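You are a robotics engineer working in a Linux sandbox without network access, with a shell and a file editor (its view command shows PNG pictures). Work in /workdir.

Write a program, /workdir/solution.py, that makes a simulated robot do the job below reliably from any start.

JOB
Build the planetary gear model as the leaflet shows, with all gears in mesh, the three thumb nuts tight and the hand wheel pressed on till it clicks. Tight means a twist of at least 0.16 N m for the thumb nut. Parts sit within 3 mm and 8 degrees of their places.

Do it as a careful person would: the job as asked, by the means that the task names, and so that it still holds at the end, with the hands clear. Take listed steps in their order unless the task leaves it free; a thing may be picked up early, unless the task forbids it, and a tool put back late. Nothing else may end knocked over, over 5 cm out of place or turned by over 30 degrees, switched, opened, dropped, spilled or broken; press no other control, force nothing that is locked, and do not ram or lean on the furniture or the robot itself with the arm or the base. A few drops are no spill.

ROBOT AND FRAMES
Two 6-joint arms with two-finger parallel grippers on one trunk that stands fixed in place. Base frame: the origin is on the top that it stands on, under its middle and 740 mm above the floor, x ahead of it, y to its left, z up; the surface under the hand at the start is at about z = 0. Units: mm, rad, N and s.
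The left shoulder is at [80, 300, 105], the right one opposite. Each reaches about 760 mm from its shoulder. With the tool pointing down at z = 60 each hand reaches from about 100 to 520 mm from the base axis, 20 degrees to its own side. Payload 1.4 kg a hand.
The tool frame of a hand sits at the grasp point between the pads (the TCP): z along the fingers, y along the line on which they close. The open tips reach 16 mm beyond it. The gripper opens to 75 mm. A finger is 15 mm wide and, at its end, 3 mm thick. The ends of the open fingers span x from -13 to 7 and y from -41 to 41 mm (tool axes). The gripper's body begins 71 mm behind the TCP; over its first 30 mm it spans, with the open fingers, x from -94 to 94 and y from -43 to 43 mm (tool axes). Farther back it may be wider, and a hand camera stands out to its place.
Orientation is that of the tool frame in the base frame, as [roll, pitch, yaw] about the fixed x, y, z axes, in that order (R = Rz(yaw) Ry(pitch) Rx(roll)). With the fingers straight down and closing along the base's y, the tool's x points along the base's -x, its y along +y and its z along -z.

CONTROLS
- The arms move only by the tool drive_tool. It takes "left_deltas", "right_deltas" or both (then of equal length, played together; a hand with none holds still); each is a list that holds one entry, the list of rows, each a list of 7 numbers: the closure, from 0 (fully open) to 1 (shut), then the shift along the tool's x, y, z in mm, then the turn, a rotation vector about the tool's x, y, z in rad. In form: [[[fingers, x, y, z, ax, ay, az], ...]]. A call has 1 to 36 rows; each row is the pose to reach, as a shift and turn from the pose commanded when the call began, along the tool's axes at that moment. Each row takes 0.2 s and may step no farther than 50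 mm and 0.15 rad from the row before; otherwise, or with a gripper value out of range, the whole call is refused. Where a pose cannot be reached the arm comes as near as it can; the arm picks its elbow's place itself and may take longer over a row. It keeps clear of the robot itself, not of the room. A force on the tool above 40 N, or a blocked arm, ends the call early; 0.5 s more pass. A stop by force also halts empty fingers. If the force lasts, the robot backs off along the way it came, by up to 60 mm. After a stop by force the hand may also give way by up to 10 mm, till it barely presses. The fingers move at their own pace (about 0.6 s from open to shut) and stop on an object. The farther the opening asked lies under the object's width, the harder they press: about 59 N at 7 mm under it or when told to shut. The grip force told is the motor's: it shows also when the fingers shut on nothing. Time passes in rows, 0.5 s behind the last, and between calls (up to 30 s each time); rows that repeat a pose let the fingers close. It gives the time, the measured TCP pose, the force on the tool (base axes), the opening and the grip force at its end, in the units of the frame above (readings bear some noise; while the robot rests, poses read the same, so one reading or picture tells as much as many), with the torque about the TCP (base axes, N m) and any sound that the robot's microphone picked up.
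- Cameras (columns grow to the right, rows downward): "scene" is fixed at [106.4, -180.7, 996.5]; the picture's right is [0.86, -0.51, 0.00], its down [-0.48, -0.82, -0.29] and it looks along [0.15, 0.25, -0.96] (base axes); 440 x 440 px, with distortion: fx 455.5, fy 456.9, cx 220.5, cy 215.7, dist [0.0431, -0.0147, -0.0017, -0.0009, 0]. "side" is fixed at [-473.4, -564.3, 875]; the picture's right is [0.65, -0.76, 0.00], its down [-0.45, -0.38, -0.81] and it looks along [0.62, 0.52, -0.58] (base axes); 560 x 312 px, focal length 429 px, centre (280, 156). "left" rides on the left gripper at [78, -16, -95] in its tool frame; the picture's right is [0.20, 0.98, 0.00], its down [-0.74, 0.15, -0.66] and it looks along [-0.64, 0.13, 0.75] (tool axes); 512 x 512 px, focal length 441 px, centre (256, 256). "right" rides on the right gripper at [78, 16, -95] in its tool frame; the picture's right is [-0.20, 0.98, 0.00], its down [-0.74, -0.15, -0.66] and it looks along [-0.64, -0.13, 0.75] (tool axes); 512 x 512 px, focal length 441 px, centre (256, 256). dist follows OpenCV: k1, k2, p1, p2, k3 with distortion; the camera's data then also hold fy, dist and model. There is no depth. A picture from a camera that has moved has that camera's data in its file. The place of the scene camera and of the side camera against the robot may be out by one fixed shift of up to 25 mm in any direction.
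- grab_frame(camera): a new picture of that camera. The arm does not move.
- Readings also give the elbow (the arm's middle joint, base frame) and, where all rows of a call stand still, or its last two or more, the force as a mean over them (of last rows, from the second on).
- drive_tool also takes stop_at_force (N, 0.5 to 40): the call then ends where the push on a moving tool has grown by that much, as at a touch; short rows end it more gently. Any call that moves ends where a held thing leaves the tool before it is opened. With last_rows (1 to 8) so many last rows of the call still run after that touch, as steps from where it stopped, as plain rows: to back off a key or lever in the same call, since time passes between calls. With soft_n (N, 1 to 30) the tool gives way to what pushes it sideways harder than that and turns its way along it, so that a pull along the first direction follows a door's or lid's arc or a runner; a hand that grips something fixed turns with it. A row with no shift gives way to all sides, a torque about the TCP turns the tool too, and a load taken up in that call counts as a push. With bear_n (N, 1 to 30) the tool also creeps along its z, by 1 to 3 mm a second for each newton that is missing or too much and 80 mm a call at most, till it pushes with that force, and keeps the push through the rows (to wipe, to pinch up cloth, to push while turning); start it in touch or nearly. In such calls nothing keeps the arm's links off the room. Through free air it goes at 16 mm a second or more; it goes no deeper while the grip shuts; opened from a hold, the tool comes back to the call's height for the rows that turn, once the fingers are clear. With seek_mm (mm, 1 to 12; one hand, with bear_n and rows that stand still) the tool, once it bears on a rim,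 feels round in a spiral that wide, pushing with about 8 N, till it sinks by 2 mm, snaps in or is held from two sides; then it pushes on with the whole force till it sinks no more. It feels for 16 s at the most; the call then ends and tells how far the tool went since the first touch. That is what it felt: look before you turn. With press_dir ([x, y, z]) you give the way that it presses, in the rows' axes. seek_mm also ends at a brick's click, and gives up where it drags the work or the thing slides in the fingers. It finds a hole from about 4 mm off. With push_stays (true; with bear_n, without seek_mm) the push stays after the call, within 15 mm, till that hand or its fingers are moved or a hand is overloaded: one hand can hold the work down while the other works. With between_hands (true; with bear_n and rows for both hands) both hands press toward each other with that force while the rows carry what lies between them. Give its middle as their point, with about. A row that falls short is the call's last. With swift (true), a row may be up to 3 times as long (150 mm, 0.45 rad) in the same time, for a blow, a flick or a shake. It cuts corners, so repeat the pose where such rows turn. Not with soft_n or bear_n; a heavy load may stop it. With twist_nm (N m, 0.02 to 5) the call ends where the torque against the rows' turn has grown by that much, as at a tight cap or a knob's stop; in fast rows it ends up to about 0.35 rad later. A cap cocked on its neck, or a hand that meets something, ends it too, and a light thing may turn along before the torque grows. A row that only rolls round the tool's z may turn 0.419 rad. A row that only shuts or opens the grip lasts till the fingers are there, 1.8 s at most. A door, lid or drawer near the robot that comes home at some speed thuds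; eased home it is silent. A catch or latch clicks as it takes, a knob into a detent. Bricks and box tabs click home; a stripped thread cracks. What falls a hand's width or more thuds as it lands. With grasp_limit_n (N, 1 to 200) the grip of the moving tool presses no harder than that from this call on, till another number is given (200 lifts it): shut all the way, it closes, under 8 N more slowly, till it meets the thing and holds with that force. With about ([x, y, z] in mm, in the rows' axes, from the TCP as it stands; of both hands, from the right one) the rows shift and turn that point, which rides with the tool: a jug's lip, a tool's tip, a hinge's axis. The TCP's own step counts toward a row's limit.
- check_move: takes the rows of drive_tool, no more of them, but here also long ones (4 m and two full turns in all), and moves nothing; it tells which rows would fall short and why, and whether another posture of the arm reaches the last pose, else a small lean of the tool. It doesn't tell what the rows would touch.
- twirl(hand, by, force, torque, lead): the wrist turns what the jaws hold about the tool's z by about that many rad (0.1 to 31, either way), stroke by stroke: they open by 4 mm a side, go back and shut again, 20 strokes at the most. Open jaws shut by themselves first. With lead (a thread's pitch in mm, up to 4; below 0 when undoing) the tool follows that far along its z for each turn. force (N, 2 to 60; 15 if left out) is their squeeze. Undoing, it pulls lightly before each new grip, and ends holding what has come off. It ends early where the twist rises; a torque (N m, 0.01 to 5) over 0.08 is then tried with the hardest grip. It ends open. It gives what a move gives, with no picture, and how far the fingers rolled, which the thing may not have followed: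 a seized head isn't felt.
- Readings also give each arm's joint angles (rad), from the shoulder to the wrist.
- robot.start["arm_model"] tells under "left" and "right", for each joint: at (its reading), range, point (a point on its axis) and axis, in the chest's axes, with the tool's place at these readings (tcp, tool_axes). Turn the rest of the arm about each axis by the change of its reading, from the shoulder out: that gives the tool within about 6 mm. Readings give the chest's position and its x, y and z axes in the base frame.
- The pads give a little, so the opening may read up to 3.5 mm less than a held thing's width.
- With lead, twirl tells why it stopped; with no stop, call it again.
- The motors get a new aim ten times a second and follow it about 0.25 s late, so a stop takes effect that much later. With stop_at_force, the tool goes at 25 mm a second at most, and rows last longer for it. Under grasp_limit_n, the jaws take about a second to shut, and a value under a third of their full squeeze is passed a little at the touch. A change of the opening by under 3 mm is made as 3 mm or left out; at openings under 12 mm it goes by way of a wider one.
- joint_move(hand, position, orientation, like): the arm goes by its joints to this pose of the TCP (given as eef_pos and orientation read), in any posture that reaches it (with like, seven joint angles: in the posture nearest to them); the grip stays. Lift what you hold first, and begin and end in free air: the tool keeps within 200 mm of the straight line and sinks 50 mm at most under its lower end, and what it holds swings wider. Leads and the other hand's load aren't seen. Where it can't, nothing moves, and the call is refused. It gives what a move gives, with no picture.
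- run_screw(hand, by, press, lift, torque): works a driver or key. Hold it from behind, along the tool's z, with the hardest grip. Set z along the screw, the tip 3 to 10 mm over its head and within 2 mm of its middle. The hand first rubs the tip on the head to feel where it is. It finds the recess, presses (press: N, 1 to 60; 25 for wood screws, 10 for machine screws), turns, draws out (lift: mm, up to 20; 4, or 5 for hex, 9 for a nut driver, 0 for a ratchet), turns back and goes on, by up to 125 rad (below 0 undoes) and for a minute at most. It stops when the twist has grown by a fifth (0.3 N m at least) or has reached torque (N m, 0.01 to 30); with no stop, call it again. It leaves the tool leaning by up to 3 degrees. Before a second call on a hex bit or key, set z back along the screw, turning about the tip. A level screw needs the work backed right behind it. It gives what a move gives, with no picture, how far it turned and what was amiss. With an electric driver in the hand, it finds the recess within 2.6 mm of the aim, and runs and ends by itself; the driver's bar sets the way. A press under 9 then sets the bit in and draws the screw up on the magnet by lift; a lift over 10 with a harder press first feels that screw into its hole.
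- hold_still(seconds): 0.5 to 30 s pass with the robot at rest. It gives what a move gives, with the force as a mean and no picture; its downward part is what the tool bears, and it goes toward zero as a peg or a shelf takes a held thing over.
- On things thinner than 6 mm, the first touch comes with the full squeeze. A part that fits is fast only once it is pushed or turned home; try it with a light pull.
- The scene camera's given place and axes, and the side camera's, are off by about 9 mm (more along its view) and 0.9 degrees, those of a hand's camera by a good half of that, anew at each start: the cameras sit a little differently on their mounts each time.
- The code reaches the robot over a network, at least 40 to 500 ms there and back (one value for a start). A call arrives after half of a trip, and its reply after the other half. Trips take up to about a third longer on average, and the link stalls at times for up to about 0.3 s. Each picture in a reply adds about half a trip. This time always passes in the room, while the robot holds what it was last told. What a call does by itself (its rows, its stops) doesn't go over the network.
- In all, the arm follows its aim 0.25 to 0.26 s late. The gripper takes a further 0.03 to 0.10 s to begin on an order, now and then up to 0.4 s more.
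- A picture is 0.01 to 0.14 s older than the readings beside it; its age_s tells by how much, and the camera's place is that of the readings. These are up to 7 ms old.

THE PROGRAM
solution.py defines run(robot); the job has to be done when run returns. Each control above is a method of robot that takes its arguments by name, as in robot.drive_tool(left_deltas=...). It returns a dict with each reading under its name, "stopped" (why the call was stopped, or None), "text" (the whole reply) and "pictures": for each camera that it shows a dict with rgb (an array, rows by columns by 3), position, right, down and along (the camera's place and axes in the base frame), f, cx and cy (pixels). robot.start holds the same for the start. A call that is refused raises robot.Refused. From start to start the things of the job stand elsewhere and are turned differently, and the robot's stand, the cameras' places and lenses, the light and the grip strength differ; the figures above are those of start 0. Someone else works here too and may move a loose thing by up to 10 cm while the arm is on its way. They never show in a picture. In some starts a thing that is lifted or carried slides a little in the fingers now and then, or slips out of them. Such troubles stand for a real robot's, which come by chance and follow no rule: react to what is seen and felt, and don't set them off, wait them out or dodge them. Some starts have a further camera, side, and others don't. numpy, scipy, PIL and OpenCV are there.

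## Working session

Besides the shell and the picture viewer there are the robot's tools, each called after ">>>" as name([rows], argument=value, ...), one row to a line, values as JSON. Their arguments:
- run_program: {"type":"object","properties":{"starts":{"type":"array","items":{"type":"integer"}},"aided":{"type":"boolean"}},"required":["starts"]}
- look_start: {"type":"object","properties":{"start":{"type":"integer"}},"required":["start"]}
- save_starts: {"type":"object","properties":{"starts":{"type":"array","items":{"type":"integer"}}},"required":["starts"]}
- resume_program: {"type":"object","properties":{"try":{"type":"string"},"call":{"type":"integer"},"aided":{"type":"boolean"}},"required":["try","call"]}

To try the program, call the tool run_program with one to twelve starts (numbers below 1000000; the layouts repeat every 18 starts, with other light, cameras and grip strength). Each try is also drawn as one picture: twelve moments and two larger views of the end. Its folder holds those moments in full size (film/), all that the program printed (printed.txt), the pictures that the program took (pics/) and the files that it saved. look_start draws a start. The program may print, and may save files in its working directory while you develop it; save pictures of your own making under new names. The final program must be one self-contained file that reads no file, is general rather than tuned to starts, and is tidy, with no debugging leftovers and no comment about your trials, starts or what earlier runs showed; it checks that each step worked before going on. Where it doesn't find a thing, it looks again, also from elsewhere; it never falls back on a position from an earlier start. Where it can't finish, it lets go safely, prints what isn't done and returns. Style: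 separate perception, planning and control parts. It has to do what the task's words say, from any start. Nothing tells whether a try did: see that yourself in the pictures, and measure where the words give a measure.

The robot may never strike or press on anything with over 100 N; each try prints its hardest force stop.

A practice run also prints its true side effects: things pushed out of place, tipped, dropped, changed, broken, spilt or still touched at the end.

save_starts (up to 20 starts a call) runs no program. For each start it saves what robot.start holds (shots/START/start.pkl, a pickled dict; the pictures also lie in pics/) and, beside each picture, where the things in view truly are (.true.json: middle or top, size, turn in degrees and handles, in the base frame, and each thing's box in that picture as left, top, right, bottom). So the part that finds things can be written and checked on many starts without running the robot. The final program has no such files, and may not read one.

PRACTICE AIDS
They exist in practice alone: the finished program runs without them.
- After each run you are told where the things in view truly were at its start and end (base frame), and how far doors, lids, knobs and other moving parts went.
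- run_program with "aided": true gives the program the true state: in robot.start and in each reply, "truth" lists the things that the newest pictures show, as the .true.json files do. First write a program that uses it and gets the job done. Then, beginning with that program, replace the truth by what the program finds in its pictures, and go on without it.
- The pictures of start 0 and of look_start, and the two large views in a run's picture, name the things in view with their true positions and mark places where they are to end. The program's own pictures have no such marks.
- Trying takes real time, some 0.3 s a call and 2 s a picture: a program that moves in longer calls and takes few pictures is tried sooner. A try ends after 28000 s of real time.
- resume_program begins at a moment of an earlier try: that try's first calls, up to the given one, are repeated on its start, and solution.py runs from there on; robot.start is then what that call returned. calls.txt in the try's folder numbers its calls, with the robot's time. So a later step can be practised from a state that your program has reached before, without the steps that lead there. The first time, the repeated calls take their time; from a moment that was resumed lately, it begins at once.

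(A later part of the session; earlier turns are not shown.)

```bash
cd /workdir; cat src/80_job.py
```

```text
# ======================================================================
# Control: taking parts and putting them on
# ======================================================================

class Fitter:
    PITCH = 1.25            # of the posts' thread
    TWIST = 0.23            # N m with which a nut is tightened, over what it takes to run it down

    def __init__(self, scene, scout, planner):
        self.scene, self.scout, self.planner = scene, scout, planner

    def close_on(self, plan, shape, T):
        """Lowers the open fingers round a part at T and shuts them."""
        hand, grasp = plan.hand, plan.grasp
        hand.move(T @ grasp, step=4)
        short = (inverse(T) @ hand.tool - grasp)[:3, 3] @ plan.approach(shape, T)[0]
        if short > 4.5:
            raise Trouble(f"the fingers do not get down round the {shape.name}", T[:3, 3])
        if short > 0.8:
            hand.move(T @ grasp)
        miss = to_twist(inverse(hand.tool) @ T @ grasp)
        expected = from_twist(miss * (1, 0, 1, 0, 1, 0)) @ inverse(grasp)
        hand.grip(0)
        if abs(hand.opening + 1.5 - GRIPS[shape][0]) > 3:
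            hand.grip(max(hand.opening + 6, opening_for(shape, 10)))
            raise Trouble(f"the fingers have not closed on the {shape.name}", T[:3, 3])
        hand.load = Load(shape, expected, expected, hand.opening)

    def clear_off(self, hand, least=0.0):
        """Goes straight up, by at least this much, until the hand and its load are above the posts."""
        over_base = norm(hand.tool[:2, 3] - self.scene.base.position[:2]) < 110
        hand.rise(max(least, (Base.levels[0] + Base.post_top + 14 if over_base else 40) - hand.lowest(hand.tool)))

    def take(self, plan, thing):
        hand, shape, scene = plan.hand, thing.shape, self.scene
        self.scout.call(hand)
        hand.closure = 0.0
        way, length = plan.approach(shape, thing.pose)
        hand.travel(shift(z=25) @ thing.pose @ shift(*20 * way) @ plan.grasp)
        thing = scene.renew(thing, (3, 3, 3, 0.05, 0.05, 0.1))
        try:
            for k in range(2):
                if thing not in self.scout.look(hand).fits:
                    raise Trouble(f"the {shape.name} is not where it was seen", thing.position)
                if k:
                    hand.grip(opening_for(shape, 10))
                hand.settle(thing.pose @ shift(*(length + 7 - 3 * k) * way) @ plan.grasp, tries=2 * k, within=1.0)
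            self.close_on(plan, shape, thing.pose)
        except Trouble:
            scene.misses.append(thing.position)
            raise
        finally:
            scene.map.remove(thing)
        self.clear_off(hand, 40)

    def set_down(self, plan):
        hand, shape = plan.hand, plan.hand.load.shape
        hand.travel(shift(z=20) @ plan.goal @ inverse(hand.load.pose))
        self.scene.fit_held(self.scout.look(hand), hand.load)
        for z in (6, -1.5):
            hand.move(shift(z=z) @ plan.goal @ inverse(hand.load.pose), step=5)
        T = hand.tool @ hand.load.pose
        hand.let_go()
        self.clear_off(hand, 35)
        if tilt_of(T) < 0.15:
            self.scene.note_part(shape, pose(rz(yaw_of(T)), T[:3, 3] * (1, 1, 0)))
        else:
            hand.grip(WIDEST)
            self.scout.search(T[:3, 3])

    def sight(self, hand, seat):
        """Measures the base, the part in the hand and the gears it must mesh with. Gives the seat, turned to suit these."""
        view, shape = self.scout.watch(hand), hand.load.shape
        self.scene.fit_held(view, hand.load)
        if shape in (PLANET, RING):
            seated = [on for _, on in self.scene.fit_gears(view, hand.carried(view))]
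            if shape is RING and not all(seated):
                raise Trouble("a planet gear seems to be off its seat")
        return meshed(shape, seat, self.scene.model.mounted)

    def over(self, hand, seat, height):
        """The tool's pose that holds its part over a seat, this high above the slate."""
        return self.scene.base.pose @ shift(z=height - seat[2, 3]) @ seat @ inverse(hand.load.pose)

    def height(self, hand):
        return (inverse(self.scene.base.pose) @ hand.tool @ hand.load.pose)[2, 3]

    def align(self, hand, step, seat, aside):
        """Brings the part in the hand just over its pin, or a little aside of it, until a picture shows it there."""
        for k in range(5):
            within = step.within * (1 + k / 8)
            hand.settle(self.over(hand, aside @ seat, step.entry + 3), 0.8 * within)
            seat = self.sight(hand, seat)
            miss = to_twist(inverse(self.scene.base.pose @ aside @ seat) @ hand.tool @ hand.load.pose)
            if norm(miss[:2]) < within and abs(miss[5]) * step.shape.radius * bool(step.shape.period) < 1.5 * within:
                break
        return seat

    def push(self, hand, step):
        """Pushes the part in the hand down for as long as it goes. Gives the height at which it ends."""
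        height, hand.clicked = self.height(hand), False
        for _ in range(5):
            before = height
            hand.press(step.force, 2 + max(0.0, height - step.rest) / min(14, 1.3 * step.force))
            if step.push_fit:
                hand.press(3, 1.6)
            height = self.height(hand)
            step.clicked |= hand.clicked
            if height < step.rest + 1.5 or height > before - 3 or not step.push_fit and height > step.entry - 8:
                break
        return height

    def leave(self, hand, step, seat, height):
        """Lets go of a part on its pin, and looks how it sits."""
        shape, scene = step.shape, self.scene
        step.placed = shift(z=max(0.0, height - seat[2, 3])) @ seat
        hand.let_go()
        self.clear_off(hand, shape.height + shape.crank - GRIPS[shape][1] + 10)
        view = self.scout.watch(hand)
        found = scene.find_on_pin(view, shape, seat, step.entry)
        step.placed = step.placed if found is None else found
        scene.fit_gears(view, [(shape, scene.base.pose @ step.placed)])

    def mount(self, step, plan):
        hand, scene = plan.hand, self.scene
        seat = inverse(scene.base.pose) @ plan.goal
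        hand.travel(self.over(hand, seat, max(65, step.entry + 12)))
        scene.renew(scene.base, (1, 1, 5, 0.05, 0.05, 0.01))
        seat = self.sight(hand, seat)
        hand.move(self.over(hand, seat, max(59, step.entry + 9)), self.over(hand, seat, step.entry + 9), step=8)
        for attempt in range(7):
            seat = self.align(hand, step, seat, shift(*0.6 * (attempt > 1) * ray(2.4 * attempt)))
            height = self.push(hand, step)
            if height < step.caught:
                return self.leave(hand, step, seat, height)
            hand.move(*(self.over(hand, seat, step.entry + z) for z in (16, 16, 12, 9)), step=8)
        raise Trouble(f"the {step.name} does not go on")

    def press_again(self, step):
        """Takes hold of a part that stands too high on its pin, and pushes it once more."""
        scene, shape = self.scene, step.shape
        plan = self.planner.regrip(shape, scene.base.pose @ step.placed, step.avoid)
        if not plan:
            raise Trouble(f"no hand can get at the {step.name}")
        hand = plan.hand
        self.scout.call(hand)
        hand.grip(opening_for(shape, 9))
        hand.travel(scene.base.pose @ shift(z=max(15, 62 - step.placed[2, 3])) @ step.placed @ plan.grasp)
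        self.scout.watch(hand)
        hand.settle(scene.base.pose @ shift(z=shape.height - GRIPS[shape][1] + 4) @ step.placed @ plan.grasp, 1.0, 2)
        self.close_on(plan, shape, scene.base.pose @ step.placed)
        self.leave(hand, step, pose(step.placed[:3, :3], step.at), self.push(hand, step))

    def nut_place(self, step):
        return apply(self.scene.base.pose, step.placed[:3, 3])

    def look_at_nut(self, hand, step):
        self.scene.renew(self.scene.base, (1.5, 1.5, 1, 0.01, 0.01, 0.02))
        T, fit = self.scene.fit_mounted(self.scout.watch(hand), NUT, step.placed, lift=1.5)
        if fit.score > 0.35:
            step.placed[2, 3] = T[2, 3]

    def turn_nut(self, hand, step, angles, **options):
        """Turns the shut hand clockwise about the post through these angles. Gives how far it has turned."""
        axis, start = shift(*self.nut_place(step)), hand.tool
        hand.trace([axis @ pose(rz(-a), -a * self.PITCH / 2 / PI * UP) @ inverse(axis) @ start for a in angles], **options)
        return (0.1 - yaw_of(hand.tool @ inverse(start))) % (2 * PI) - 0.1

    def snug(self, hand, step, running, most):
        """Turns a nut on in small steps with the hardest grip, until the wrist bears the twist asked for."""
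        hand.grip(0)
        turned, twists = 0.0, [0.0]
        while turned < most and len(twists) < 30 and min(twists[-2:]) < self.TWIST:
            turned += self.turn_nut(hand, step, [0.05] * 3)
            twists.append(hand.torque[2] - running)
        return turned, min(twists[-2:]) >= self.TWIST or np.median(twists[-7:]) > 0.8 * self.TWIST

    def tighten(self, step):
        """Runs a nut down stroke by stroke, and tightens it."""
        hand, headings = self.planner.stroke(self.nut_place(step))
        if not hand:
            raise Trouble(f"no hand can turn the {step.name}")
        self.scout.call(hand)
        turns = headings[0] - headings
        turned, frictions, heights, stiff = turns[len(turns) // 2], [], [], False
        hand.grip(opening_for(NUT, 9))
        hand.travel(on_nut(self.nut_place(step) + 20 * UP, headings[0] - turned))
        self.look_at_nut(hand, step)
        hand.move(on_nut(self.nut_place(step), headings[0] - turned), step=8)
        for stroke in range(int(110 / turns[-1])):
            back = np.linspace(turned, 0, int(abs(turned) / 0.36) + 2)
            if not hand.trace([on_nut(self.nut_place(step), headings[0] - a) for a in [*back, 0]], swift=True) and hand.stopped:
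                raise Trouble(f"the {hand.side} hand was stopped: {hand.stopped}")
            if stroke % 3 == 0 or step.placed[2, 3] < step.at[2] + 0.5:
                self.look_at_nut(hand, step)
                heights.append(step.placed[2, 3])
            hand.settle(on_nut(self.nut_place(step), headings[0]), 1.4, 1)
            stalled = len(heights) > 1 and heights[-1] > heights[-2] - 0.08 * turns[-1]
            down = step.placed[2, 3] < step.at[2] + 2.2
            tight = False
            if stiff or stalled and down:
                turned, tight = self.snug(hand, step, np.clip(np.median(frictions or [0.06]), 0.03, 0.15), min(1.0, turns[-1]))
                stiff, heights = False, heights[-1:]
            else:
                hand.grip(0, force=25)
                if abs(hand.opening + 1 - GRIPS[NUT][0]) > 3:
                    raise Trouble(f"the fingers have not closed on the {step.name}")
                pressing = dict(bear_n=5, press_dir=hand.way_down()) if stalled else {}
                turned = self.turn_nut(hand, step, turns[1:], twist_nm=0.12, **pressing)
                stiff = bool(hand.stopped)
                frictions += [hand.torque[2]] * (not stiff)
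            step.placed[2, 3] = max(step.at[2], step.placed[2, 3] - turned * self.PITCH / 2 / PI)
            hand.grip(opening_for(NUT, 9))
            if tight:
                self.clear_off(hand)
                if not down:
                    raise Trouble(f"the {step.name} jams on its thread")
                return
        raise Trouble(f"the {step.name} does not get tight")


# ======================================================================
# Control: the job, step by step
# ======================================================================

class Job:
    PATIENCE = 8            # troubles that one step may have

    def __init__(self, robot):
        self.hands = [Hand(robot, side) for side in ("left", "right")]
        self.scene = Scene(hand.arm for hand in self.hands)
        for hand in self.hands:
            hand.room = self.scene.room
        self.steps, self.done = leaflet(), []
        self.scout = Scout(self.scene, self.hands, self.steps)
        self.planner = Planner(self.scene, self.hands)
        self.fitter = Fitter(self.scene, self.scout, self.planner)
        self.errors = (Trouble, robot.Refused, np.linalg.LinAlgError)

    def choose(self, step):
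        """The plan for a step, and the part to take for it."""
        scene = self.scene
        things = sorted((t for t in scene.parts if t.shape is step.shape), key=lambda t: scene.missed(t) - trust(t))
        seat = scene.base.pose @ meshed(step.shape, shift(*step.at), scene.model.mounted)
        if not things:
            raise Trouble(f"no {step.shape.name} is to be seen")
        for avoid in (step.avoid, []):
            plans = [(self.planner.plan(step, seat, thing, avoid), thing) for thing in things[:self.scout.needed(step.shape)]]
            if any(plan for plan, _ in plans):
                return min(((plan, thing) for plan, thing in plans if plan), key=lambda item: item[0].cost + 3 * scene.missed(item[1]))
        raise Trouble(f"no {step.shape.name} is within reach")

    def bring(self, step):
        """Puts a step's part on its pin, by way of the other hand if need be."""
        for _ in range(5):
            self.scene.map.fold()
            plan, thing = self.choose(step)
            step.avoid.append((plan.hand.side, thing.pose @ plan.grasp))
            self.fitter.take(plan, thing)
            if not plan.relay:
                self.fitter.mount(step, plan)
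            else:
                self.fitter.set_down(plan)
            step.avoid.pop()
            if not plan.relay:
                return
        raise Trouble(f"the {step.name} cannot be brought to the base")

    def advance(self, step):
        """Does what a step needs next."""
        if step.placed is None:
            return self.bring(step)
        excess = step.placed[2, 3] - step.rest
        silent = step.shape is WHEEL and not step.clicked
        if (excess > (2.2 if step.shape is NUT else 1.2) or silent) and step.presses < 2 + step.push_fit:
            step.presses += 1
            return self.fitter.press_again(step)
        if excess > 2.5 and step.shape is not NUT:
            step.presses = 0
            if not step.push_fit:
                self.scene.note_part(step.shape, self.scene.base.pose @ step.placed)
                step.placed = None
            raise Trouble(f"the {step.name} does not go down to its seat")
        if silent:
            print("The hand wheel is down on its shaft, but no click was heard.")
        if step.shape is NUT:
            self.fitter.tighten(step)
        self.scene.model.mounted.append((step.shape, pose(step.placed[:3, :3], step.at)))
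        self.done.append(self.steps.pop(0))
        if step.shape is RING:
            self.check_planets()

    def check_planets(self):
        """Looks whether the ring has tipped a planet gear, and if so puts its step back on the list."""
        votes = {k: [] for k, step in enumerate(self.done) if step.shape is PLANET}
        for view in itertools.islice(self.scout.base_views(self.scout.nearest(self.scene.base.position)), 3):
            for k, seated in self.scene.fit_gears(view):
                votes[k].append(seated)
            if all(any(seated) for seated in votes.values()):
                return
        for k in sorted((k for k, seated in votes.items() if seated and not any(seated)), reverse=True):
            step = self.done.pop(k)
            step.placed, step.presses = shift(z=2) @ self.scene.model.mounted.pop(k)[1], 0
            step.troubles += 1
            self.steps.insert(0, step)

    def get_clear(self, step):
        """Brings the hands up from their work. A part that is caught on its pin is left there."""
        for hand in self.hands:
            hand.feel()
            if hand.load:
                T = inverse(self.scene.base.pose) @ hand.tool @ hand.load.pose
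                if norm(T[:2, 3] - step.at[:2]) < 4 and T[2, 3] < step.caught:
                    step.placed = pose(rz(yaw_of(T)), (*step.at[:2], max(T[2, 3], step.at[2])))
                    hand.let_go()
            elif hand.closure == 1 and hand.opening > 5:
                hand.let_go()
            self.fitter.clear_off(hand)

    def recover(self, step, place):
        """After a trouble: frees the hands, and finds out anew where the base and the parts are."""
        self.get_clear(step)
        hand = next((hand for hand in self.hands if hand.load), None)
        if hand:
            next(self.scout.base_views(hand))
            self.fitter.set_down(self.planner.put_aside(hand))
        for hand in self.hands:
            hand.grip(WIDEST)
        if place is None or norm(place - self.scene.base.position) < 150:
            self.check_pin(step)
        if step.shape is RING:
            self.check_planets()
        urgent = step.placed is None and not any(t.shape is step.shape and not self.scene.missed(t) for t in self.scene.parts)
        self.scout.search(place, (0.0, 0.8, -0.8) if urgent else (0.0,))

    def check_pin(self, step):
        """Looks whether a step's part is on its pin."""
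        found, sure = [], step.placed is not None
        for view in itertools.islice(self.scout.base_views(self.scout.nearest(self.scene.base.position)), 3):
            if not sure and step.shape not in self.scout.lacking():
                return
            found.append(self.scene.find_on_pin(view, step.shape, shift(*step.at), step.entry))
        found = [T for T in found if T is not None]
        if len(found) > 1:
            step.placed = sorted(found, key=lambda T: T[2, 3])[len(found) // 2]

    def build(self):
        trouble = None
        while self.steps:
            step = self.steps[0]
            try:
                if trouble:
                    self.recover(step, getattr(trouble, "place", None))
                    trouble = None
                else:
                    self.advance(step)
            except self.errors as error:
                print(f"{step.name}: {error}")
                trouble, step.troubles = error, step.troubles + 1
            if step.troubles > self.PATIENCE:
                raise Trouble(f"the {step.name} has gone wrong too often")

    def stand_back(self):
        """Puts down what the hands hold, and takes them clear of the work."""
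        if self.steps and self.scene.base:
            with contextlib.suppress(*self.errors):
                self.get_clear(self.steps[0])
        for hand in self.hands:
            with contextlib.suppress(*self.errors):
                if hand.load:
                    self.fitter.set_down(self.planner.put_aside(hand))
            with contextlib.suppress(*self.errors):
                hand.park()


def run(robot):
    job = Job(robot)
    try:
        job.scout.survey()
        job.build()
    except job.errors as error:
        print(f"Stopped: {error}.")
    job.stand_back()
    print("Not done: " + ", ".join(step.name for step in job.steps) + "." if job.steps else "The gear model is built.")
```

```bash
cd /workdir; cat src/40_map.py src/45_scene.py
```

```text
# ======================================================================
# Perception: one estimate of the arms' true kinematics and of where things lie
# ======================================================================

class ArmModel:
    """An arm's linkage with the errors that its readings do not show."""

    SPREAD = dict(offset=[0.05] * 6, gain=[0.01] * 6, sag=[1e-6, 0.005, 0.005, 0.015, 0.02, 1e-6], play=[0.002] * 6,
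                  stretch=[1.5] * 3, foot=[15, 15, 15, 0.007, 0.007], mount=[0.4, 0.3, 0.4, 0.002, 0.002, 0.002])
    SIGMA = np.concatenate(list(SPREAD.values()))
    MIDDLE = np.array([0.0, -1.0, 1.3, -0.3, 0.0, 0.0])
    PLAY = 0.0015

    def __init__(self, linkage, side, mount):
        self.linkage, self.side, self.seen_mount = linkage, side, mount
        self.balance = np.ones(3)       # gains that make grey things grey in its camera
        self.set(np.zeros(len(self.SIGMA)))

    def set(self, x):
        self.x = x
        parts = np.split(x * self.SIGMA, np.cumsum([len(v) for v in self.SPREAD.values()])[:-1])
        self.offset, self.gain, self.sag, self.play, self.stretch, foot, mount = parts
        self.stand = shift(*self.linkage.foot) @ from_twist(np.r_[foot, 0]) @ shift(*-self.linkage.foot)
        self.mount = self.seen_mount @ from_twist(mount)

    def load(self, u):
        """The torque of the arm's own weight about each joint, roughly, in N m."""
        T, axes, points = self.linkage.chain(u)
        centres = np.r_[(points[1:4] + points[2:5]) / 2, [0.7 * points[5] + 0.3 * T[:3, 3]]]
        carried = np.array([1.2, 1.0, 0.5, 1.0]) * (np.array([1, 2, 3, 5]) >= np.arange(6)[:, None])
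        lever = carried @ centres - carried.sum(1)[:, None] * points
        return np.sum(np.cross(lever, -0.00981 * UP) * axes, 1)

    def joint_error(self, u, slack, load):
        return self.offset + self.gain * (u - self.MIDDLE) + self.sag * load + self.play * slack

    def tool(self, u, slack):
        """The tool's true pose at these joint readings; `slack` (-1 to 1) tells which way each joint last moved."""
        return self.stand @ self.linkage.chain(u + self.joint_error(u, slack, self.load(u)), self.stretch)[0]

    def readings(self, T, slack=0.0):
        """The joint readings at which the tool is truly at T, or None."""
        true = u = self.linkage.angles(inverse(self.stand) @ T, self.stretch)
        if true is None:
            return None
        for _ in range(2):
            u = true - self.joint_error(u, slack, self.load(u))
        return u

    def camera(self, u, slack, load):
        """The camera's pose, and how the errors move it (as twists in the world's frame)."""
        T, axes, points = self.linkage.chain(u + self.joint_error(u, slack, load), self.stretch)
        C = self.stand @ T @ self.mount
        joints = np.c_[np.cross(points, axes), axes].T
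        links = np.diff(points[1:5], axis=0)
        arm = np.c_[joints, joints * (u - self.MIDDLE), joints * load, joints * slack,
                    np.c_[links / norm(links, axis=1)[:, None], np.zeros((3, 3))].T]
        J = np.c_[adjoint(self.stand) @ arm, adjoint(shift(*self.linkage.foot))[:, :5], adjoint(C)]
        return C, J * self.SIGMA


@dataclass(eq=False)
class Thing:
    shape: Shape
    pose: np.ndarray
    level: float = None     # the height of what it lies flat on, if that is known
    scores: dict = field(default_factory=dict)

    @property
    def position(self):
        return self.pose[:3, 3]


@dataclass(eq=False)
class View:
    """One picture: the arm's state, what was fitted in it, and the error that is the picture's own."""
    arm: ArmModel
    u: np.ndarray
    slack: np.ndarray
    picture: Picture
    fits: dict = field(default_factory=dict)
    jitter: np.ndarray = field(default_factory=lambda: np.zeros(6))
    number: object = field(default_factory=object)

    @property
    def tool(self):
        return self.arm.tool(self.u, self.slack) @ from_twist(self.jitter)

    @property
    def camera(self):
        return self.tool @ self.arm.mount


class Map:
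    """Least-squares estimate over all views. Older views are folded into a Gaussian prior."""

    JITTER = information(0.35, 0.35, 0.35, 0.0018, 0.0018, 0.0018)
    FLOOR = np.diag([0.05, 0.05, 0.05, 0.002, 0.002, 0.002]) ** 2

    def __init__(self, arms):
        self.arms, self.things, self.views = list(arms), [], []
        size = len(self.arms) * len(ArmModel.SIGMA)
        self.H, self.b, self.covariance = np.eye(size), np.zeros(size), np.eye(size)
        self.anchors = {}

    def columns(self, item):
        n = len(ArmModel.SIGMA)
        if isinstance(item, ArmModel):
            return n * self.arms.index(item) + np.arange(n)
        return n * len(self.arms) + 6 * self.things.index(item) + np.arange(6)

    def add(self, shape, T, spread=(30, 30, 30, 0.5, 0.5, 0.5)):
        thing = Thing(shape, T, shape.levels[0] if isinstance(shape, Base) else None)
        self.things.append(thing)
        self.anchors[thing] = T
        self.H, self.b, self.covariance = np.pad(self.H, (0, 6)), np.pad(self.b, (0, 6)), np.pad(self.covariance, (0, 6))
        self.H[-6:, -6:], self.covariance[-6:, -6:] = information(*spread), np.diag(np.square(spread))
        return thing

    def remove(self, thing):
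        """Drops a thing, but keeps what it has told about the arms."""
        if any(thing in view.fits for view in self.views):
            self.fold()
        out = self.columns(thing)
        self.add_rest(thing, self.H, self.b, self.state()[out])
        keep = np.setdiff1d(np.arange(len(self.b)), out)
        gain = self.H[np.ix_(keep, out)] @ np.linalg.inv(self.H[np.ix_(out, out)])
        self.H, self.b = self.H[np.ix_(keep, keep)] - gain @ self.H[np.ix_(out, keep)], self.b[keep] - gain @ self.b[out]
        self.covariance = self.covariance[np.ix_(keep, keep)]
        self.things.remove(thing)
        del self.anchors[thing]

    def state(self):
        return np.concatenate([arm.x for arm in self.arms] + [to_twist(inverse(self.anchors[t]) @ t.pose) for t in self.things])

    def add_rest(self, thing, H, b, at=np.zeros(6)):
        """Adds the belief that a thing lies flat on its level; `at` is the state in which it has its present pose."""
        if thing.level is not None:
            R = thing.pose[:3, :3]
            J = np.zeros((3, 6))
            J[0, :3], J[1:, 3:] = R[2] / 0.25, -(R @ skew(UP))[:2] / 0.002
            miss = np.r_[(thing.level - thing.position[2]) / 0.25, -R[:2, 2] / 0.002]
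            c = self.columns(thing)
            H[np.ix_(c, c)] += J.T @ J
            b[c] += J.T @ (miss + J @ at)

    def choose_levels(self, H, b):
        """Decides from the pictures alone which parts lie flat, and on what."""
        covariance = np.linalg.inv(H)
        step = covariance @ b
        for thing in (t for t in self.things if not isinstance(t.shape, Base)):
            c = self.columns(thing)
            T = thing.pose @ from_twist(step[c])
            doubt = np.sqrt(np.diag(covariance)[c])
            level = min(thing.shape.levels, key=lambda z: abs(z - T[2, 3]))
            flat = doubt[2] < 1.3 and abs(level - T[2, 3]) < 2 and tilt_of(T) < 0.035 + 2 * min(norm(doubt[3:5]), 0.025)
            thing.level = level if flat else None

    def equations(self, view):
        """The normal equations of a view: over its jitter, then its arm and its things."""
        C, arm = view.arm.camera(view.u, view.slack, view.arm.load(view.u))
        moves = np.c_[adjoint(C @ inverse(view.arm.mount)), arm]
        C = view.camera
        n = moves.shape[1]
        H, b = np.zeros((n + 6 * len(view.fits),) * 2), np.zeros(n + 6 * len(view.fits))
        for k, (thing, fit) in enumerate(view.fits.items()):
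            soften = np.linalg.inv(np.eye(6) + fit.H @ self.FLOOR)
            Hk, bk = soften @ fit.H, soften @ fit.b
            error = to_twist(inverse(fit.pose) @ inverse(C) @ thing.pose)
            weight = 1 / np.sqrt(1 + error @ Hk @ error / 30)
            J = np.c_[-adjoint(inverse(thing.pose)) @ moves, np.eye(6)]
            c = np.r_[:n, n + 6 * k:n + 6 * k + 6]
            H[np.ix_(c, c)] += weight * J.T @ Hk @ J
            b[c] += weight * J.T @ (bk - Hk @ error)
        weight = 1 / (1 + view.jitter @ self.JITTER @ view.jitter / 50)
        H[:6, :6] += weight * self.JITTER
        b[:6] -= weight * self.JITTER @ view.jitter
        own = np.linalg.solve(H[:6, :6], np.c_[H[:6, 6:], b[:6]])
        columns = np.concatenate([self.columns(item) for item in [view.arm, *view.fits]])
        return columns, H[6:, 6:] - H[6:, :6] @ own[:, :-1], b[6:] - H[6:, :6] @ own[:, -1], own

    def solve(self, rounds=2):
        for _ in range(rounds):
            H, b = self.H.copy(), self.b - self.H @ self.state()
            parts = [self.equations(view) for view in self.views]
            for c, Hv, bv, _ in parts:
                H[np.ix_(c, c)] += Hv
                b[c] += bv
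            for thing in (t for t in self.things if isinstance(t.shape, Base)):
                self.add_rest(thing, H, b)
            self.choose_levels(H, b)
            for thing in (t for t in self.things if not isinstance(t.shape, Base)):
                self.add_rest(thing, H, b)
            step = np.linalg.solve(H, b)
            for arm in self.arms:
                arm.set(arm.x + step[self.columns(arm)])
            for thing in self.things:
                thing.pose = thing.pose @ from_twist(step[self.columns(thing)])
            for view, (c, _, _, own) in zip(self.views, parts):
                view.jitter = view.jitter + own[:, -1] - own[:, :-1] @ step[c]
        self.covariance = np.linalg.inv(H)

    def fold(self):
        """Moves all open views into the prior."""
        self.b = self.b - self.H @ self.state()
        self.anchors = {thing: thing.pose for thing in self.things}
        for c, Hv, bv, _ in map(self.equations, self.views):
            self.H[np.ix_(c, c)] += Hv
            self.b[c] += bv
        self.b += self.H @ self.state()
        self.views = []

    def doubt(self, view, thing):
        """Covariance of a thing's pose against a view's camera, in the thing's frame."""
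        C, arm = view.arm.camera(view.u, view.slack, view.arm.load(view.u))
        back = adjoint(inverse(thing.pose))
        J, K = np.c_[-back @ arm, np.eye(6)], back @ adjoint(C @ inverse(view.arm.mount))
        c = np.r_[self.columns(view.arm), self.columns(thing)]
        return J @ self.covariance[np.ix_(c, c)] @ J.T + K @ np.linalg.inv(self.JITTER) @ K.T


def trust(thing):
    """The evidence that a part is where the map has it."""
    return sum(max(score - 0.5, -0.12) for score in thing.scores.values())


class Floor:
    """What the table top looks like from above: bare, covered by a wooden board, or neither."""
    ORIGIN, GRAIN, SIZE = np.array([-60.0, -700.0]), 3.0, (240, 480)

    def __init__(self):
        self.votes = np.zeros((3, *self.SIZE), np.float32)
        self.points = np.dstack([*np.indices(self.SIZE) * self.GRAIN + self.ORIGIN[:, None, None], np.full(self.SIZE, 4.0)])

    def add(self, view):
        points = apply(inverse(view.camera), self.points)
        uv = view.picture.project(points)
        weight = view.picture.shows(uv) * (points[..., 2] > 20) * ramp(norm(points, axis=2), 450, 200) ** 2
        r, g, b = np.moveaxis(sample(view.picture.image, uv), 2, 0) + 1
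        wood = (b / r < 0.7) & (g / r < 0.9) & (g / r > 0.55) & (r > 35)
        bare = (np.abs(b / r - 1) < 0.22) & (np.abs(g / r - 1) < 0.14) & (r > 45)
        self.votes += weight * np.array([bare, wood, ~(wood | bare)])

    def at(self, grid, points):
        cells = np.clip(np.round((np.asarray(points)[..., :2] - self.ORIGIN) / self.GRAIN).astype(int), 0, np.array(self.SIZE) - 1)
        return grid[cells[..., 0], cells[..., 1]]

    def heights(self):
        wood = np.uint8(self.votes[1] > self.votes[0])
        wood = cv2.morphologyEx(cv2.morphologyEx(wood, cv2.MORPH_OPEN, np.ones((3, 3))), cv2.MORPH_CLOSE, np.ones((13, 13)))
        return 6.0 * cv2.morphologyEx(wood, cv2.MORPH_OPEN, np.ones((17, 17)))

    def coverage(self):
        return cv2.blur(np.minimum(self.votes.sum(0), 1), (41, 41))

    def room(self):
        """The distance from each cell to the nearest one that is not bare table."""
        bare = np.uint8(self.votes[0] > self.votes[1] + self.votes[2])
        return self.GRAIN * cv2.distanceTransform(cv2.morphologyEx(bare, cv2.MORPH_CLOSE, np.ones((2, 2))), cv2.DIST_L2, 3)


class Room:
    """The furniture round the work: the bench to its left, the leaflet behind it and the wall to its right."""

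    def __init__(self):
        self.middle = self.bench = None
        self.doubt = 22.0       # how far the bench may be from where it is taken to be

    def place(self, base):
        self.middle, self.bench = base[:2], shift(base[0], base[1] + 410, Bench.top)

    def find_bench(self, views):
        spread = np.diag([16, 12, 1, 0.003, 0.003, 0.03]) ** 2
        fits = [(fit_shape(v.picture, Bench(), inverse(v.camera) @ self.bench, spread), v) for v in views
                if norm(v.camera[:2, 3] - self.bench[:2, 3]) < 260]
        fits = [(fit, v) for fit, v in fits if fit.seen > 0.35 and fit.score > 0.25]
        if fits:
            fit, view = max(fits, key=lambda item: item[0].score)
            self.bench, self.doubt = view.camera @ fit.pose, 3.0

    def gap(self, points):
        """How far these points keep from the furniture."""
        if self.middle is None:
            return np.inf
        x, y, z = (apply(inverse(self.bench), points) + (self.doubt, self.doubt, 0)).T
        bench, upon_bench = np.max([-x, -y, z], 0), np.max([55 - x, 30 - y, z - 150], 0)
        x, y, z = (points - (*self.middle, 0)).T
        return np.min([bench, upon_bench, np.maximum(200 + 0.2 * z - x, np.abs(y - 50) - 240), y + 600])

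    def overlap(self, point, radius):
        """How far a circle round a point has to move to the right to be clear of the bench."""
        if self.middle is None:
            return 0.0
        x, y, _ = apply(inverse(self.bench), point) + self.doubt
        return max(0.0, y + np.sqrt(radius ** 2 - min(x, 0) ** 2)) if x > -radius else 0.0


class Scene:
    """Keeps track of the base and of the loose parts through the views of both hands."""

    def __init__(self, arms):
        self.map, self.floor, self.room = Map(arms), Floor(), Room()
        self.model, self.base = Base(), None
        self.greys = {}         # for each calibrated arm, the colours in which its camera saw the slate
        self.misses = []        # places at which a part was not there to be taken

    @property
    def parts(self):
        return [thing for thing in self.map.things if thing is not self.base]

    def bodies(self, but=None):
        """Everything known to stand about, as (shape, pose)."""
        return [(t.shape, t.pose) for t in self.map.things if t is not but and (t is self.base or trust(t) > 0)]

    def in_front(self, view, but=None, extra=()):
        """The bodies near a view's line of sight, in the camera's frame."""
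        back = inverse(view.camera)
        bodies = [(shape, back @ T) for shape, T in [*self.bodies(but), *extra]]
        return [(shape, T) for shape, T in bodies if T[2, 3] > 0 and (np.abs(T[:2, 3]) < 0.6 * T[2, 3] + 1.5 * shape.radius).all()]

    def track(self, view, thing, extra=(), least=0.6):
        """Fits a known thing where it should be in a view. None if it is not in sight."""
        T = inverse(view.camera) @ thing.pose
        if norm(T[:3, 3]) > min(600 if thing is self.base else 430, (view.camera[2, 3] - thing.position[2]) / 0.3):
            return None
        others = self.in_front(view, thing, extra)
        if view.picture.visible(thing.shape, T, others)[1] < least:
            return None
        slack = (0.5, 0.5, 0.5, 0, 0, 0) if thing is self.base else (1.5, 1.5, 1.5, 0.01, 0.01, 0.01)
        return fit_shape(view.picture, thing.shape, T, 4 * self.map.doubt(view, thing) + np.diag(slack) ** 2, others)

    def observe(self, view, extra=(), parts=None):
        """Refines the map with what a view shows of the base and of these parts (of all, if none are named)."""
        if view not in self.map.views:
            self.map.views.append(view)
        if view.arm not in self.greys and not self.calibrate(view):
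            return
        for group in ([self.base], self.parts if parts is None else parts):
            for thing in (t for t in group if t not in view.fits):
                fit = self.track(view, thing, extra, 0.2 if thing is self.base else 0.35 if thing.shape.radius > 40 else 0.6)
                if fit:
                    thing.scores[view.number] = fit.score
                    if fit.score > (0.35 if thing is self.base else 0.48):
                        view.fits[thing] = fit
            self.map.solve(1)
        if self.base in view.fits and not self.model.mounted:
            self.balance(view)

    def calibrate(self, view):
        """Ties an arm to the map by a first sight of the base."""
        fit = find_base(view.picture, view.camera, self.model, loose=True)
        if fit:
            self.base = self.base or self.map.add(self.model, view.camera @ fit.pose)
            view.fits[self.base], self.greys[view.arm] = fit, []
            self.map.solve(4)
            self.room.place(self.base.position)
        return fit is not None

    def refind_base(self, view, extra=(), anywhere=False):
        """Looks for a base that has been moved: close by, or anywhere in the view. Tells whether it is found."""
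        others = self.in_front(view, self.base, extra)
        spread = (8, 8, 1, 0.005, 0.005, 0.08)
        fit = fit_shape(view.picture, self.model, inverse(view.camera) @ self.base.pose, np.diag(spread) ** 2, others)
        if fit.score < 0.38 and anywhere:
            fit = find_base(view.picture, view.camera, self.model, False, others) or fit
        if fit.score < 0.38 or fit.seen < 0.2:
            return False
        view.fits[self.renew(self.base, spread, view.camera @ fit.pose)] = fit
        self.map.views += [view] * (view not in self.map.views)
        self.map.solve(2)
        return True

    def balance(self, view):
        uv = view.picture.project(apply(view.fits[self.base].pose, arc(58, 0, 10)[:, :3]))
        uv = uv[view.picture.shows(uv)]
        if len(uv) > 15:
            grey = np.median(sample(view.picture.rgb, uv[None])[0], 0) + 1.0
            self.greys[view.arm].append(grey / grey.mean())
            view.arm.balance = 1 / np.median(self.greys[view.arm], 0)

    def explore(self, view, shapes, raised=0.0, tumbled=False):
        """Adds the parts of these shapes that a view shows and the map lacks: on the table, or raised on the base."""
        def wanted(shape, T):
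            known = any(t.shape is shape and norm(t.position[:2] - T[:2, 3]) < 1.5 * shape.radius for t in self.parts)
            supported = not raised or norm(T[:2, 3] - self.base.position[:2]) < 100
            resting = -10 < shape.lowest(T) - raised < 32 and (tumbled or tilt_of(T) < 0.8)
            return not known and supported and resting and -50 < T[0, 3] < 600

        for shape, fit in detect(view.picture, view.camera, shapes, wanted, self.in_front(view), raised, tumbled):
            thing = self.map.add(shape, view.camera @ fit.pose, (10, 10, 10, 0.2, 0.2, 0.2))
            thing.scores[view.number], view.fits[thing] = fit.score, fit
        self.map.solve(2)

    def reorient(self, thing, views):
        """Tries a part in all the ways it can lie against these views together, and enters it anew if another is better."""
        shape, middle = thing.shape, apply(thing.pose, thing.shape.middle)
        sights = [(view.picture, inverse(view.camera), self.in_front(view, thing)) for view in views]

        def merit(T):
            return sum(picture.slide(shape, back @ T, 3, others)[0] for picture, back, others in sights)

        best = max((shape.centred(R, middle) for R in shape.orientations()), key=merit)
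        if len(views) > 1 and merit(best) > merit(thing.pose):
            self.discard(thing)
            self.map.add(shape, best, (2, 2, 2, 0.07, 0.07, 0.07))

    def note_part(self, shape, T):
        """Enters a part that a hand has left at T."""
        self.map.add(shape, T, (2, 2, 1, 0.01, 0.01, 0.03)).scores[None] = 1.5
        self.map.solve(1)

    def missed(self, thing):
        """How often a hand has failed to take a part at this place."""
        return sum(norm(place[:2] - thing.position[:2]) < 8 for place in self.misses)

    def discard(self, thing):
        for view in self.map.views:
            view.fits.pop(thing, None)
        self.map.remove(thing)

    def weed(self):
        """Checks all parts against all open views, and drops those that these do not bear out."""
        for _ in range(2):
            for view in self.map.views:
                self.observe(view)
                view.picture.forget()
            kept = []
            for thing in sorted(self.parts, key=trust, reverse=True):
                clash = any(max(t.shape.radius, thing.shape.radius) < 25 and norm(t.position - thing.position)
                            < 0.8 * (t.shape.radius + thing.shape.radius) for t in kept)
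                if trust(thing) > 0 and not clash:
                    kept.append(thing)
                else:
                    self.discard(thing)

    def settle(self):
        """Notes what the open views show of the table top, and closes them."""
        for view in self.map.views:
            if view.arm in self.greys:
                self.floor.add(view)
                view.picture.forget()
        self.map.fold()

    def renew(self, thing, spread, T=None):
        """Allows for a thing having been moved by about this much, or to T. Gives its new entry in the map."""
        new = self.map.add(thing.shape, thing.pose if T is None else T, spread)
        new.scores = dict(thing.scores)
        self.base = new if thing is self.base else self.base
        self.map.remove(thing)
        return new

    def fit_held(self, view, load):
        """Measures how a part lies in the fingers; it may have slid since it was taken."""
        back, others = inverse(view.arm.mount), self.in_front(view)
        others = [(shape, T) for shape, T in others if shape is self.model]
        to_part = adjoint(pose(load.expected[:3, :3].T))
        firm, slid = (to_part @ np.diag(s) ** 2 @ to_part.T for s in ((0.8, 0.5, 0.7, 0.008, 0.02, 0.05), (4, 1, 4, 0.03, 0.15, 0.15)))
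        fit = fit_shape(view.picture, load.shape, back @ load.expected, firm, others, shaded=True)
        other = fit_shape(view.picture, load.shape, back @ load.pose, slid, others, shaded=True)
        if other.score > fit.score + 0.05:
            fit, load.expected = other, view.arm.mount @ other.pose
        if fit.score > 0.28:
            load.pose = view.arm.mount @ fit.pose
        return fit

    def fit_mounted(self, view, shape, seat, extra=(), turn=0.02, lift=1.0):
        """Fits a part near a seat on the base. Gives its pose in the base's frame, and the fit."""
        rest = Base()
        rest.mounted = [(s, T) for s, T in self.model.mounted if s is not shape or norm(T[:3, 3] - seat[:3, 3]) > 1]
        base = inverse(view.camera) @ self.base.pose
        others = [(rest, base)] + [(s, inverse(view.camera) @ T) for s, T in extra]
        fit = fit_shape(view.picture, shape, base @ seat, np.diag([0.6, 0.6, lift, 0.02 * lift, 0.02 * lift, turn]) ** 2, others, shaded=True)
        return inverse(base) @ fit.pose, fit

    def find_on_pin(self, view, shape, seat, top):
        """The pose, in the base's frame, of a part that is on its pin at any height up to `top`. None if it is not seen."""
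        best, least = None, 0.36
        for z in np.arange(0, top - seat[2, 3] + 2, 3):
            T, fit = self.fit_mounted(view, shape, shift(z=z) @ seat, turn=0.15, lift=1.5)
            if fit.score > least and fit.seen > 0.25:
                best, least = pose(rz(yaw_of(T)), (*seat[:2, 3], T[2, 3])), fit.score + 0.06 * (z == 0)
        return best

    def fit_gears(self, view, extra=()):
        """Measures how the mounted gears are turned. Gives the seats of those in view, each with whether its gear is on it."""
        seats = []
        for k, (shape, T) in enumerate(self.model.mounted):
            if shape in (SUN, PLANET):
                found, fit = self.fit_mounted(view, shape, T, extra, turn=0.15, lift=0.3)
                if fit.score > 0.4 and fit.seen > 0.2:
                    self.model.mounted[k] = shape, pose(rz(yaw_of(found)), T[:3, 3])
                if fit.seen > 0.35 and shape is PLANET:
                    seats.append((k, fit.score > 0.28 and found[2, 3] < T[2, 3] + 1.3))
        return seats


@dataclass
class Load:
    """A part in a hand: its pose in the tool's frame as measured, and as the grasp lets one expect."""
    shape: Shape
    pose: np.ndarray
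    expected: np.ndarray
    width: float
```

```bash
cd /workdir; cat dev.py; cat off.py; grep -v "  move\|\] look\|  grip" runs/035_start58/log.txt | cut -c1-260 | head -90
```

```text
"""dev wrapper: logging, overlays, checkpoints"""
import sys,os,pickle,time,glob,gzip,traceback
sys.path.insert(0,'/workdir')
import core
from core import *
np.set_printoptions(precision=2,suppress=True,linewidth=220)
SH={s.name:s for s in LOOKS}
class Rec:
    def __init__(s,robot,n=0): s.robot,s.n,s.start,s.Refused,s.t=robot,n,robot.start,robot.Refused,0; s.truth=None; s.seen=set()
    def __getattr__(s,name):
        f=getattr(s.robot,name)
        def g(**k):
            s.n+=1; r=f(**k); s.t=r.get('time',s.t); s.truth=r.get('truth') or s.truth
            if r.get('stopped') or any('out of reach' in x for x in r): log('!!',name,r.get('stopped'),[x for x in r if 'out of reach' in x])
            if name!='check_move':
                odd=[l for l in r['text'].split('\n') if l.strip() and not l.startswith(('time','left_','right_','chest','left joints','right joints','taken'))]
                new=[l for l in odd if l[:14] not in s.seen or any(w in l.lower() for w in ('sound','heard','click','thud','crack'))]
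                s.seen|={l[:14] for l in odd}
                if new: log('TEXT',name,new,[x for x in r if not x.startswith(('left_','right_','chest'))])
            return r
        return g
R=None
def log(*a): print('[%d]'%(R.n if R else 0),*a,flush=True)
class P(pickle.Pickler):
    def persistent_id(s,o):
        if isinstance(o,Rec): return 'robot'
        if isinstance(o,Shape) and o.name in SH: return o.name
class U(pickle.Unpickler):
    def persistent_load(s,i): return R if i=='robot' else SH[i]
    def find_class(s,m,n): return R.Refused if n=='Refused' else super().find_class(m,n)
def dump(o,f):
    with gzip.open(f,'wb',1) as g: P(g).dump(o)
def undump(f):
    with gzip.open(f,'rb') as g: return U(g).load()
def overlay(view,items,tag):
    pic=view.picture; s=2
    im=cv2.resize((255*(pic.rgb[:,:,::-1]/255.)**.7).astype(np.uint8),None,fx=s,fy=s,interpolation=cv2.INTER_CUBIC)
    for k,(shape,T,col) in enumerate(items):
        E=pic.visible(shape,T,[(a,b) for j,(a,b,_) in enumerate(items) if j!=k])[0]
        for p in pic.project(apply(T,E[:,:3])): cv2.circle(im,tuple((((p+.5)*s-.5)*16).astype(int)),12,col,-1,cv2.LINE_AA,4)
    os.makedirs('ov',exist_ok=True); cv2.imwrite('ov/%04d_%s.jpg'%(R.n,tag),im[::-1,::-1])
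def wrapm(cls,name,before=None,after=None):
    f=getattr(cls,name)
    def g(*a,**k):
        if before: before(*a,**k)
        r=f(*a,**k)
        if after: after(r,*a,**k)
        return r
    setattr(cls,name,g)
def tw(T): x=to_twist(T); return '(%.2f %.2f %.2f | %.1f %.1f %.1f)'%(*x[:3],*np.degrees(x[3:]))
def where(t): return '%s(%.0f,%.0f,%.1f t%.0f|%.2f/%d)'%(t.shape.name[:7],*t.position,np.degrees(tilt_of(t.pose)),trust(t),len(t.scores))
def state(h): return 'F%s T%s w%.1f'%(h.force,h.torque,h.opening)
def begin(robot):
    global R
    R=Rec(robot); job=None
    if 'arm_model' not in robot.start or robot.start['time']>0:
        f=open('/workdir/resume.txt').read().strip(); R.n=int(f.split('_')[-1].split('.')[0]); job=undump(f)
        log('resumed',f)
    return job or Job(R)
"""offline: views from a run's pictures"""
from dev import *
import dev,json
class Refused(Exception): pass
class FR: start={}; Refused=Refused
dev.R=Rec(FR())
def load(run,n): return undump(f'/workdir/runs/{run}/state_{n}.gz')
def frames(run,side=None):
    out=[]
    for f in glob.glob(f'/workdir/runs/{run}/pics/*.png'):
        n,s=os.path.basename(f)[:-4].split('_')
        if s in ('left','right') and side in (None,s): out.append((int(n),s,f))
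    return sorted(out)
def view(job,f,opening=75):
    side=f[:-4].split('_')[-1]; h=job.hands[side=='right']
    fr={k:np.array(v) if isinstance(v,list) else v for k,v in json.load(open(f[:-3]+'json')).items()}; fr['rgb']=cv2.imread(f)[:,:,::-1].copy()
    p=Picture(fr,h.arm.balance); p.mask_gripper(h.arm.mount,opening)
    return View(h.arm,h.linkage.angles(p.reported@inverse(nominal_mount(side))),np.zeros(6),p)
def draw(v,items,s=2,box=None):
    pic=v.picture; im=cv2.resize((255*(pic.rgb[:,:,::-1]/255.)**.7).astype(np.uint8),None,fx=s,fy=s,interpolation=cv2.INTER_CUBIC)
    for shape,T,col in items:
        for p in pic.project(apply(T,pic.visible(shape,T,spacing=5)[0][:,:3])): cv2.circle(im,tuple((((p+.5)*s-.5)*16).astype(int)),12,col,-1,cv2.LINE_AA,4)
    if box is not None:
        c=(pic.project(box[0])*s).astype(int); r=box[1]*s; im=np.pad(im,((r,r),(r,r),(0,0)))[max(c[1],0):c[1]+2*r,max(c[0],0):c[0]+2*r]
    return im[::-1,::-1].copy()
[92] confirm thumb n(454,-170,5.5 t0|0.57/4) bearing(336,-170,14.0 t0|0.42/4) bearing(336,-230,14.2 t0|0.35/5) planet (290,389,6.0 t0|0.55/4) thumb n(453,-230,5.6 t0|0.50/5) sun gea(155,239,0.1 t0|0.29/2)
[119]   -> thumb n(453,-170,5.4 t0|1.52/10) bearing(336,-170,14.1 t0|1.07/8) bearing(336,-230,14.2 t0|1.46/10) planet (291,389,6.1 t0|0.80/6) thumb n(453,-230,5.4 t0|1.64/12) sun gea(155,239,-0.0 t0|0.68/4)
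[119] search () []
[119] base (312.66 37.26 25.33 | -0.1 0.1 5.0) bench [  0.71 412.79  91.67] 22.0 lacking [] bearing(336,-110,14.0 t0|1.46/10) bearing(336,-170,14.1 t0|1.07/8) bearing(336,-230,14.2 t0|1.46/10) bridge(415,202,19.9 t0|2.23/9) hand wh(418,-292,5.8 t0|2.01/8) plan
[119] ===== thumb nut on post 1  t=233 cpu=65 real=353 mem=238
[119] take right thumb n(453,-230,5.4 t0|1.64/12) cost 2.3  tilt 0.20
[124] TROUBLE ('the thumb nut is not where it was seen', array([ 453.15, -229.84,    5.92])) <- build advance bring take
thumb nut on post 1: the thumb nut is not where it was seen
[124] ##### recover thumb nut on post 1 [ 453.15 -229.84    5.92] t=244 cpu=66 real=365 mem=239
[129] search (array([ 453.15, -229.84,    5.92]), (0.0,)) ['thumb nut']
[131] confirm thumb n(453,-230,6.0 t0|0.14/1)
[135]   -> thumb n(453,-230,5.6 t0|0.58/3)
[135] ##### recovered bearing(336,-110,14.0 t0|1.46/10) bearing(336,-170,14.1 t0|1.07/8) bearing(336,-230,14.3 t0|1.46/10) bridge(415,202,19.9 t0|2.23/9) hand wh(418,-292,5.9 t0|2.82/11) planet (291,245,5.9 t0|2.12/8) planet (291,317,5.9 t0|2.25/7) planet (291
[135] ===== thumb nut on post 1  t=263 cpu=67 real=384 mem=239
[135] take right thumb n(453,-170,5.5 t0|2.27/14) cost 2.7  tilt 0.40
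[144] DROP thumb nut
[145] TROUBLE ('the thumb nut has slipped from the fingers', array([411.05, -62.93, 117.34])) <- build advance bring mount travel follow note
thumb nut on post 1: the thumb nut has slipped from the fingers
[145] ##### recover thumb nut on post 1 [411.05 -62.93 117.34] t=282 cpu=68 real=406 mem=239
[149] search (array([411.05, -62.93, 117.34]), (0.0,)) ['thumb nut']
[161] confirm thumb n(411,-129,15.7 t25|0.03/1)
[167]   -> sleeve(394,-110,6.0 t0|3.11/17)
[177] confirm thumb n(411,-129,1.3 t1|0.02/1)
[183]   -> sleeve(394,-110,6.1 t0|3.70/21)
[234] confirm thumb n(184,620,18.1 t65|0.09/1) thumb n(218,702,16.8 t116|0.05/1)
[246]   ->
[246] ##### recovered bearing(336,-110,14.0 t0|3.75/21) bearing(336,-170,14.1 t0|3.08/18) bearing(336,-230,14.3 t0|2.42/17) bridge(415,202,19.9 t0|2.82/11) hand wh(418,-291,5.8 t0|4.64/17) planet (291,245,6.0 t0|2.77/10) planet (291,317,6.0 t0|3.24/10) planet 
[246] ===== thumb nut on post 1  t=479 cpu=95 real=616 mem=239
[246] take right thumb n(453,-110,5.3 t0|3.15/22) cost 2.9  tilt 0.20
[257] DROP thumb nut
[258] TROUBLE ('the thumb nut has slipped from the fingers', array([404.05, -37.2 , 113.4 ])) <- build advance bring mount travel follow note
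thumb nut on post 1: the thumb nut has slipped from the fingers
[258] ##### recover thumb nut on post 1 [404.05 -37.2  113.4 ] t=507 cpu=96 real=644 mem=239
[265]  ONPIN thumb nut None 0.05 seen 1.00
[267]  ONPIN thumb nut None 0.06 seen 1.00
[269]  ONPIN thumb nut None 0.06 seen 1.00
[269] search (array([404.05, -37.2 , 113.4 ]), (0.0, 0.8, -0.8)) ['thumb nut']
[272] confirm thumb n(436,-79,6.0 t0|0.13/1)
[276]   -> thumb n(437,-79,5.3 t0|0.63/4)
[278] confirm thumb n(410,-129,2.1 t1|0.01/1)
[282]   -> sleeve(394,-110,6.1 t0|5.33/32)
[304] confirm thumb n(410,-129,2.5 t1|0.00/1)
[310]   -> sleeve(394,-110,6.1 t0|6.42/39)
[351] confirm thumb n(304,604,11.0 t42|0.04/1)
[357]   ->
[363] confirm thumb n(214,677,19.9 t116|0.05/1) thumb n(206,639,22.3 t114|0.08/1)
[375]   ->
[378] confirm thumb n(410,-129,3.4 t2|0.11/1)
[384]   -> sleeve(394,-110,6.1 t0|7.03/44)
[386] confirm thumb n(411,-129,17.2 t22|0.05/1) thumb n(410,-134,4.4 t21|0.07/1)
[398]   -> sleeve(394,-110,6.1 t0|8.06/51)
[404] confirm thumb n(415,-126,7.8 t25|0.08/1)
[410]   -> sleeve(394,-110,6.1 t0|8.69/55)
[412] confirm thumb n(411,-127,15.7 t26|0.10/1)
[418]   -> sleeve(394,-110,6.1 t0|9.29/59)
[420] confirm thumb n(409,-130,5.9 t0|0.08/1)
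[424]   -> sleeve(394,-109,6.1 t0|9.68/62)
[436] confirm thumb n(409,-132,5.7 t2|0.11/1)
[442]   -> sleeve(394,-109,6.1 t0|10.20/66)
[481] confirm thumb n(344,524,7.3 t38|0.09/1)
[487]   ->
[522] confirm thumb n(410,-128,2.3 t1|0.00/1)
[526]   -> sleeve(394,-110,6.1 t0|11.19/77)
[573] confirm thumb n(145,613,16.1 t47|0.01/1)
[579]   ->
[579] ##### recovered bearing(336,-109,14.1 t1|13.66/70) bearing(336,-169,14.3 t0|11.63/58) bearing(336,-229,14.3 t0|6.96/43) bridge(415,203,19.8 t0|5.70/21) hand wh(418,-291,5.7 t0|10.26/39) planet (292,245,6.0 t0|4.36/16) planet (292,317,6.0 t0|5.75/19) plan
[579] ===== thumb nut on post 1  t=1202 cpu=189 real=1306 mem=239
[579] take right thumb n(437,-79,4.9 t1|8.29/50) cost 2.7  tilt 0.21
[589] DROP thumb nut
[590] TROUBLE ('the thumb nut has slipped from the fingers', array([396.9 , -18.52, 117.61])) <- build advance bring mount travel follow note
thumb nut on post 1: the thumb nut has slipped from the fingers
[590] TROUBLE ('the thumb nut on post 1 has gone wrong too often',) <- build
[590] STOPPED Trouble('the thumb nut on post 1 has gone wrong too often')
Traceback (most recent call last):
  File "/workdir/exp.py", line 37, in run
    job.build()
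    ~~~~~~~~~^^
  File "/workdir/core.py", line 2476, in build
    raise Trouble(f"the {step.name} has gone wrong too often")
core.Trouble: the thumb nut on post 1 has gone wrong too often
[593] END t=1232 cpu=189 real=1329 mem=239
```

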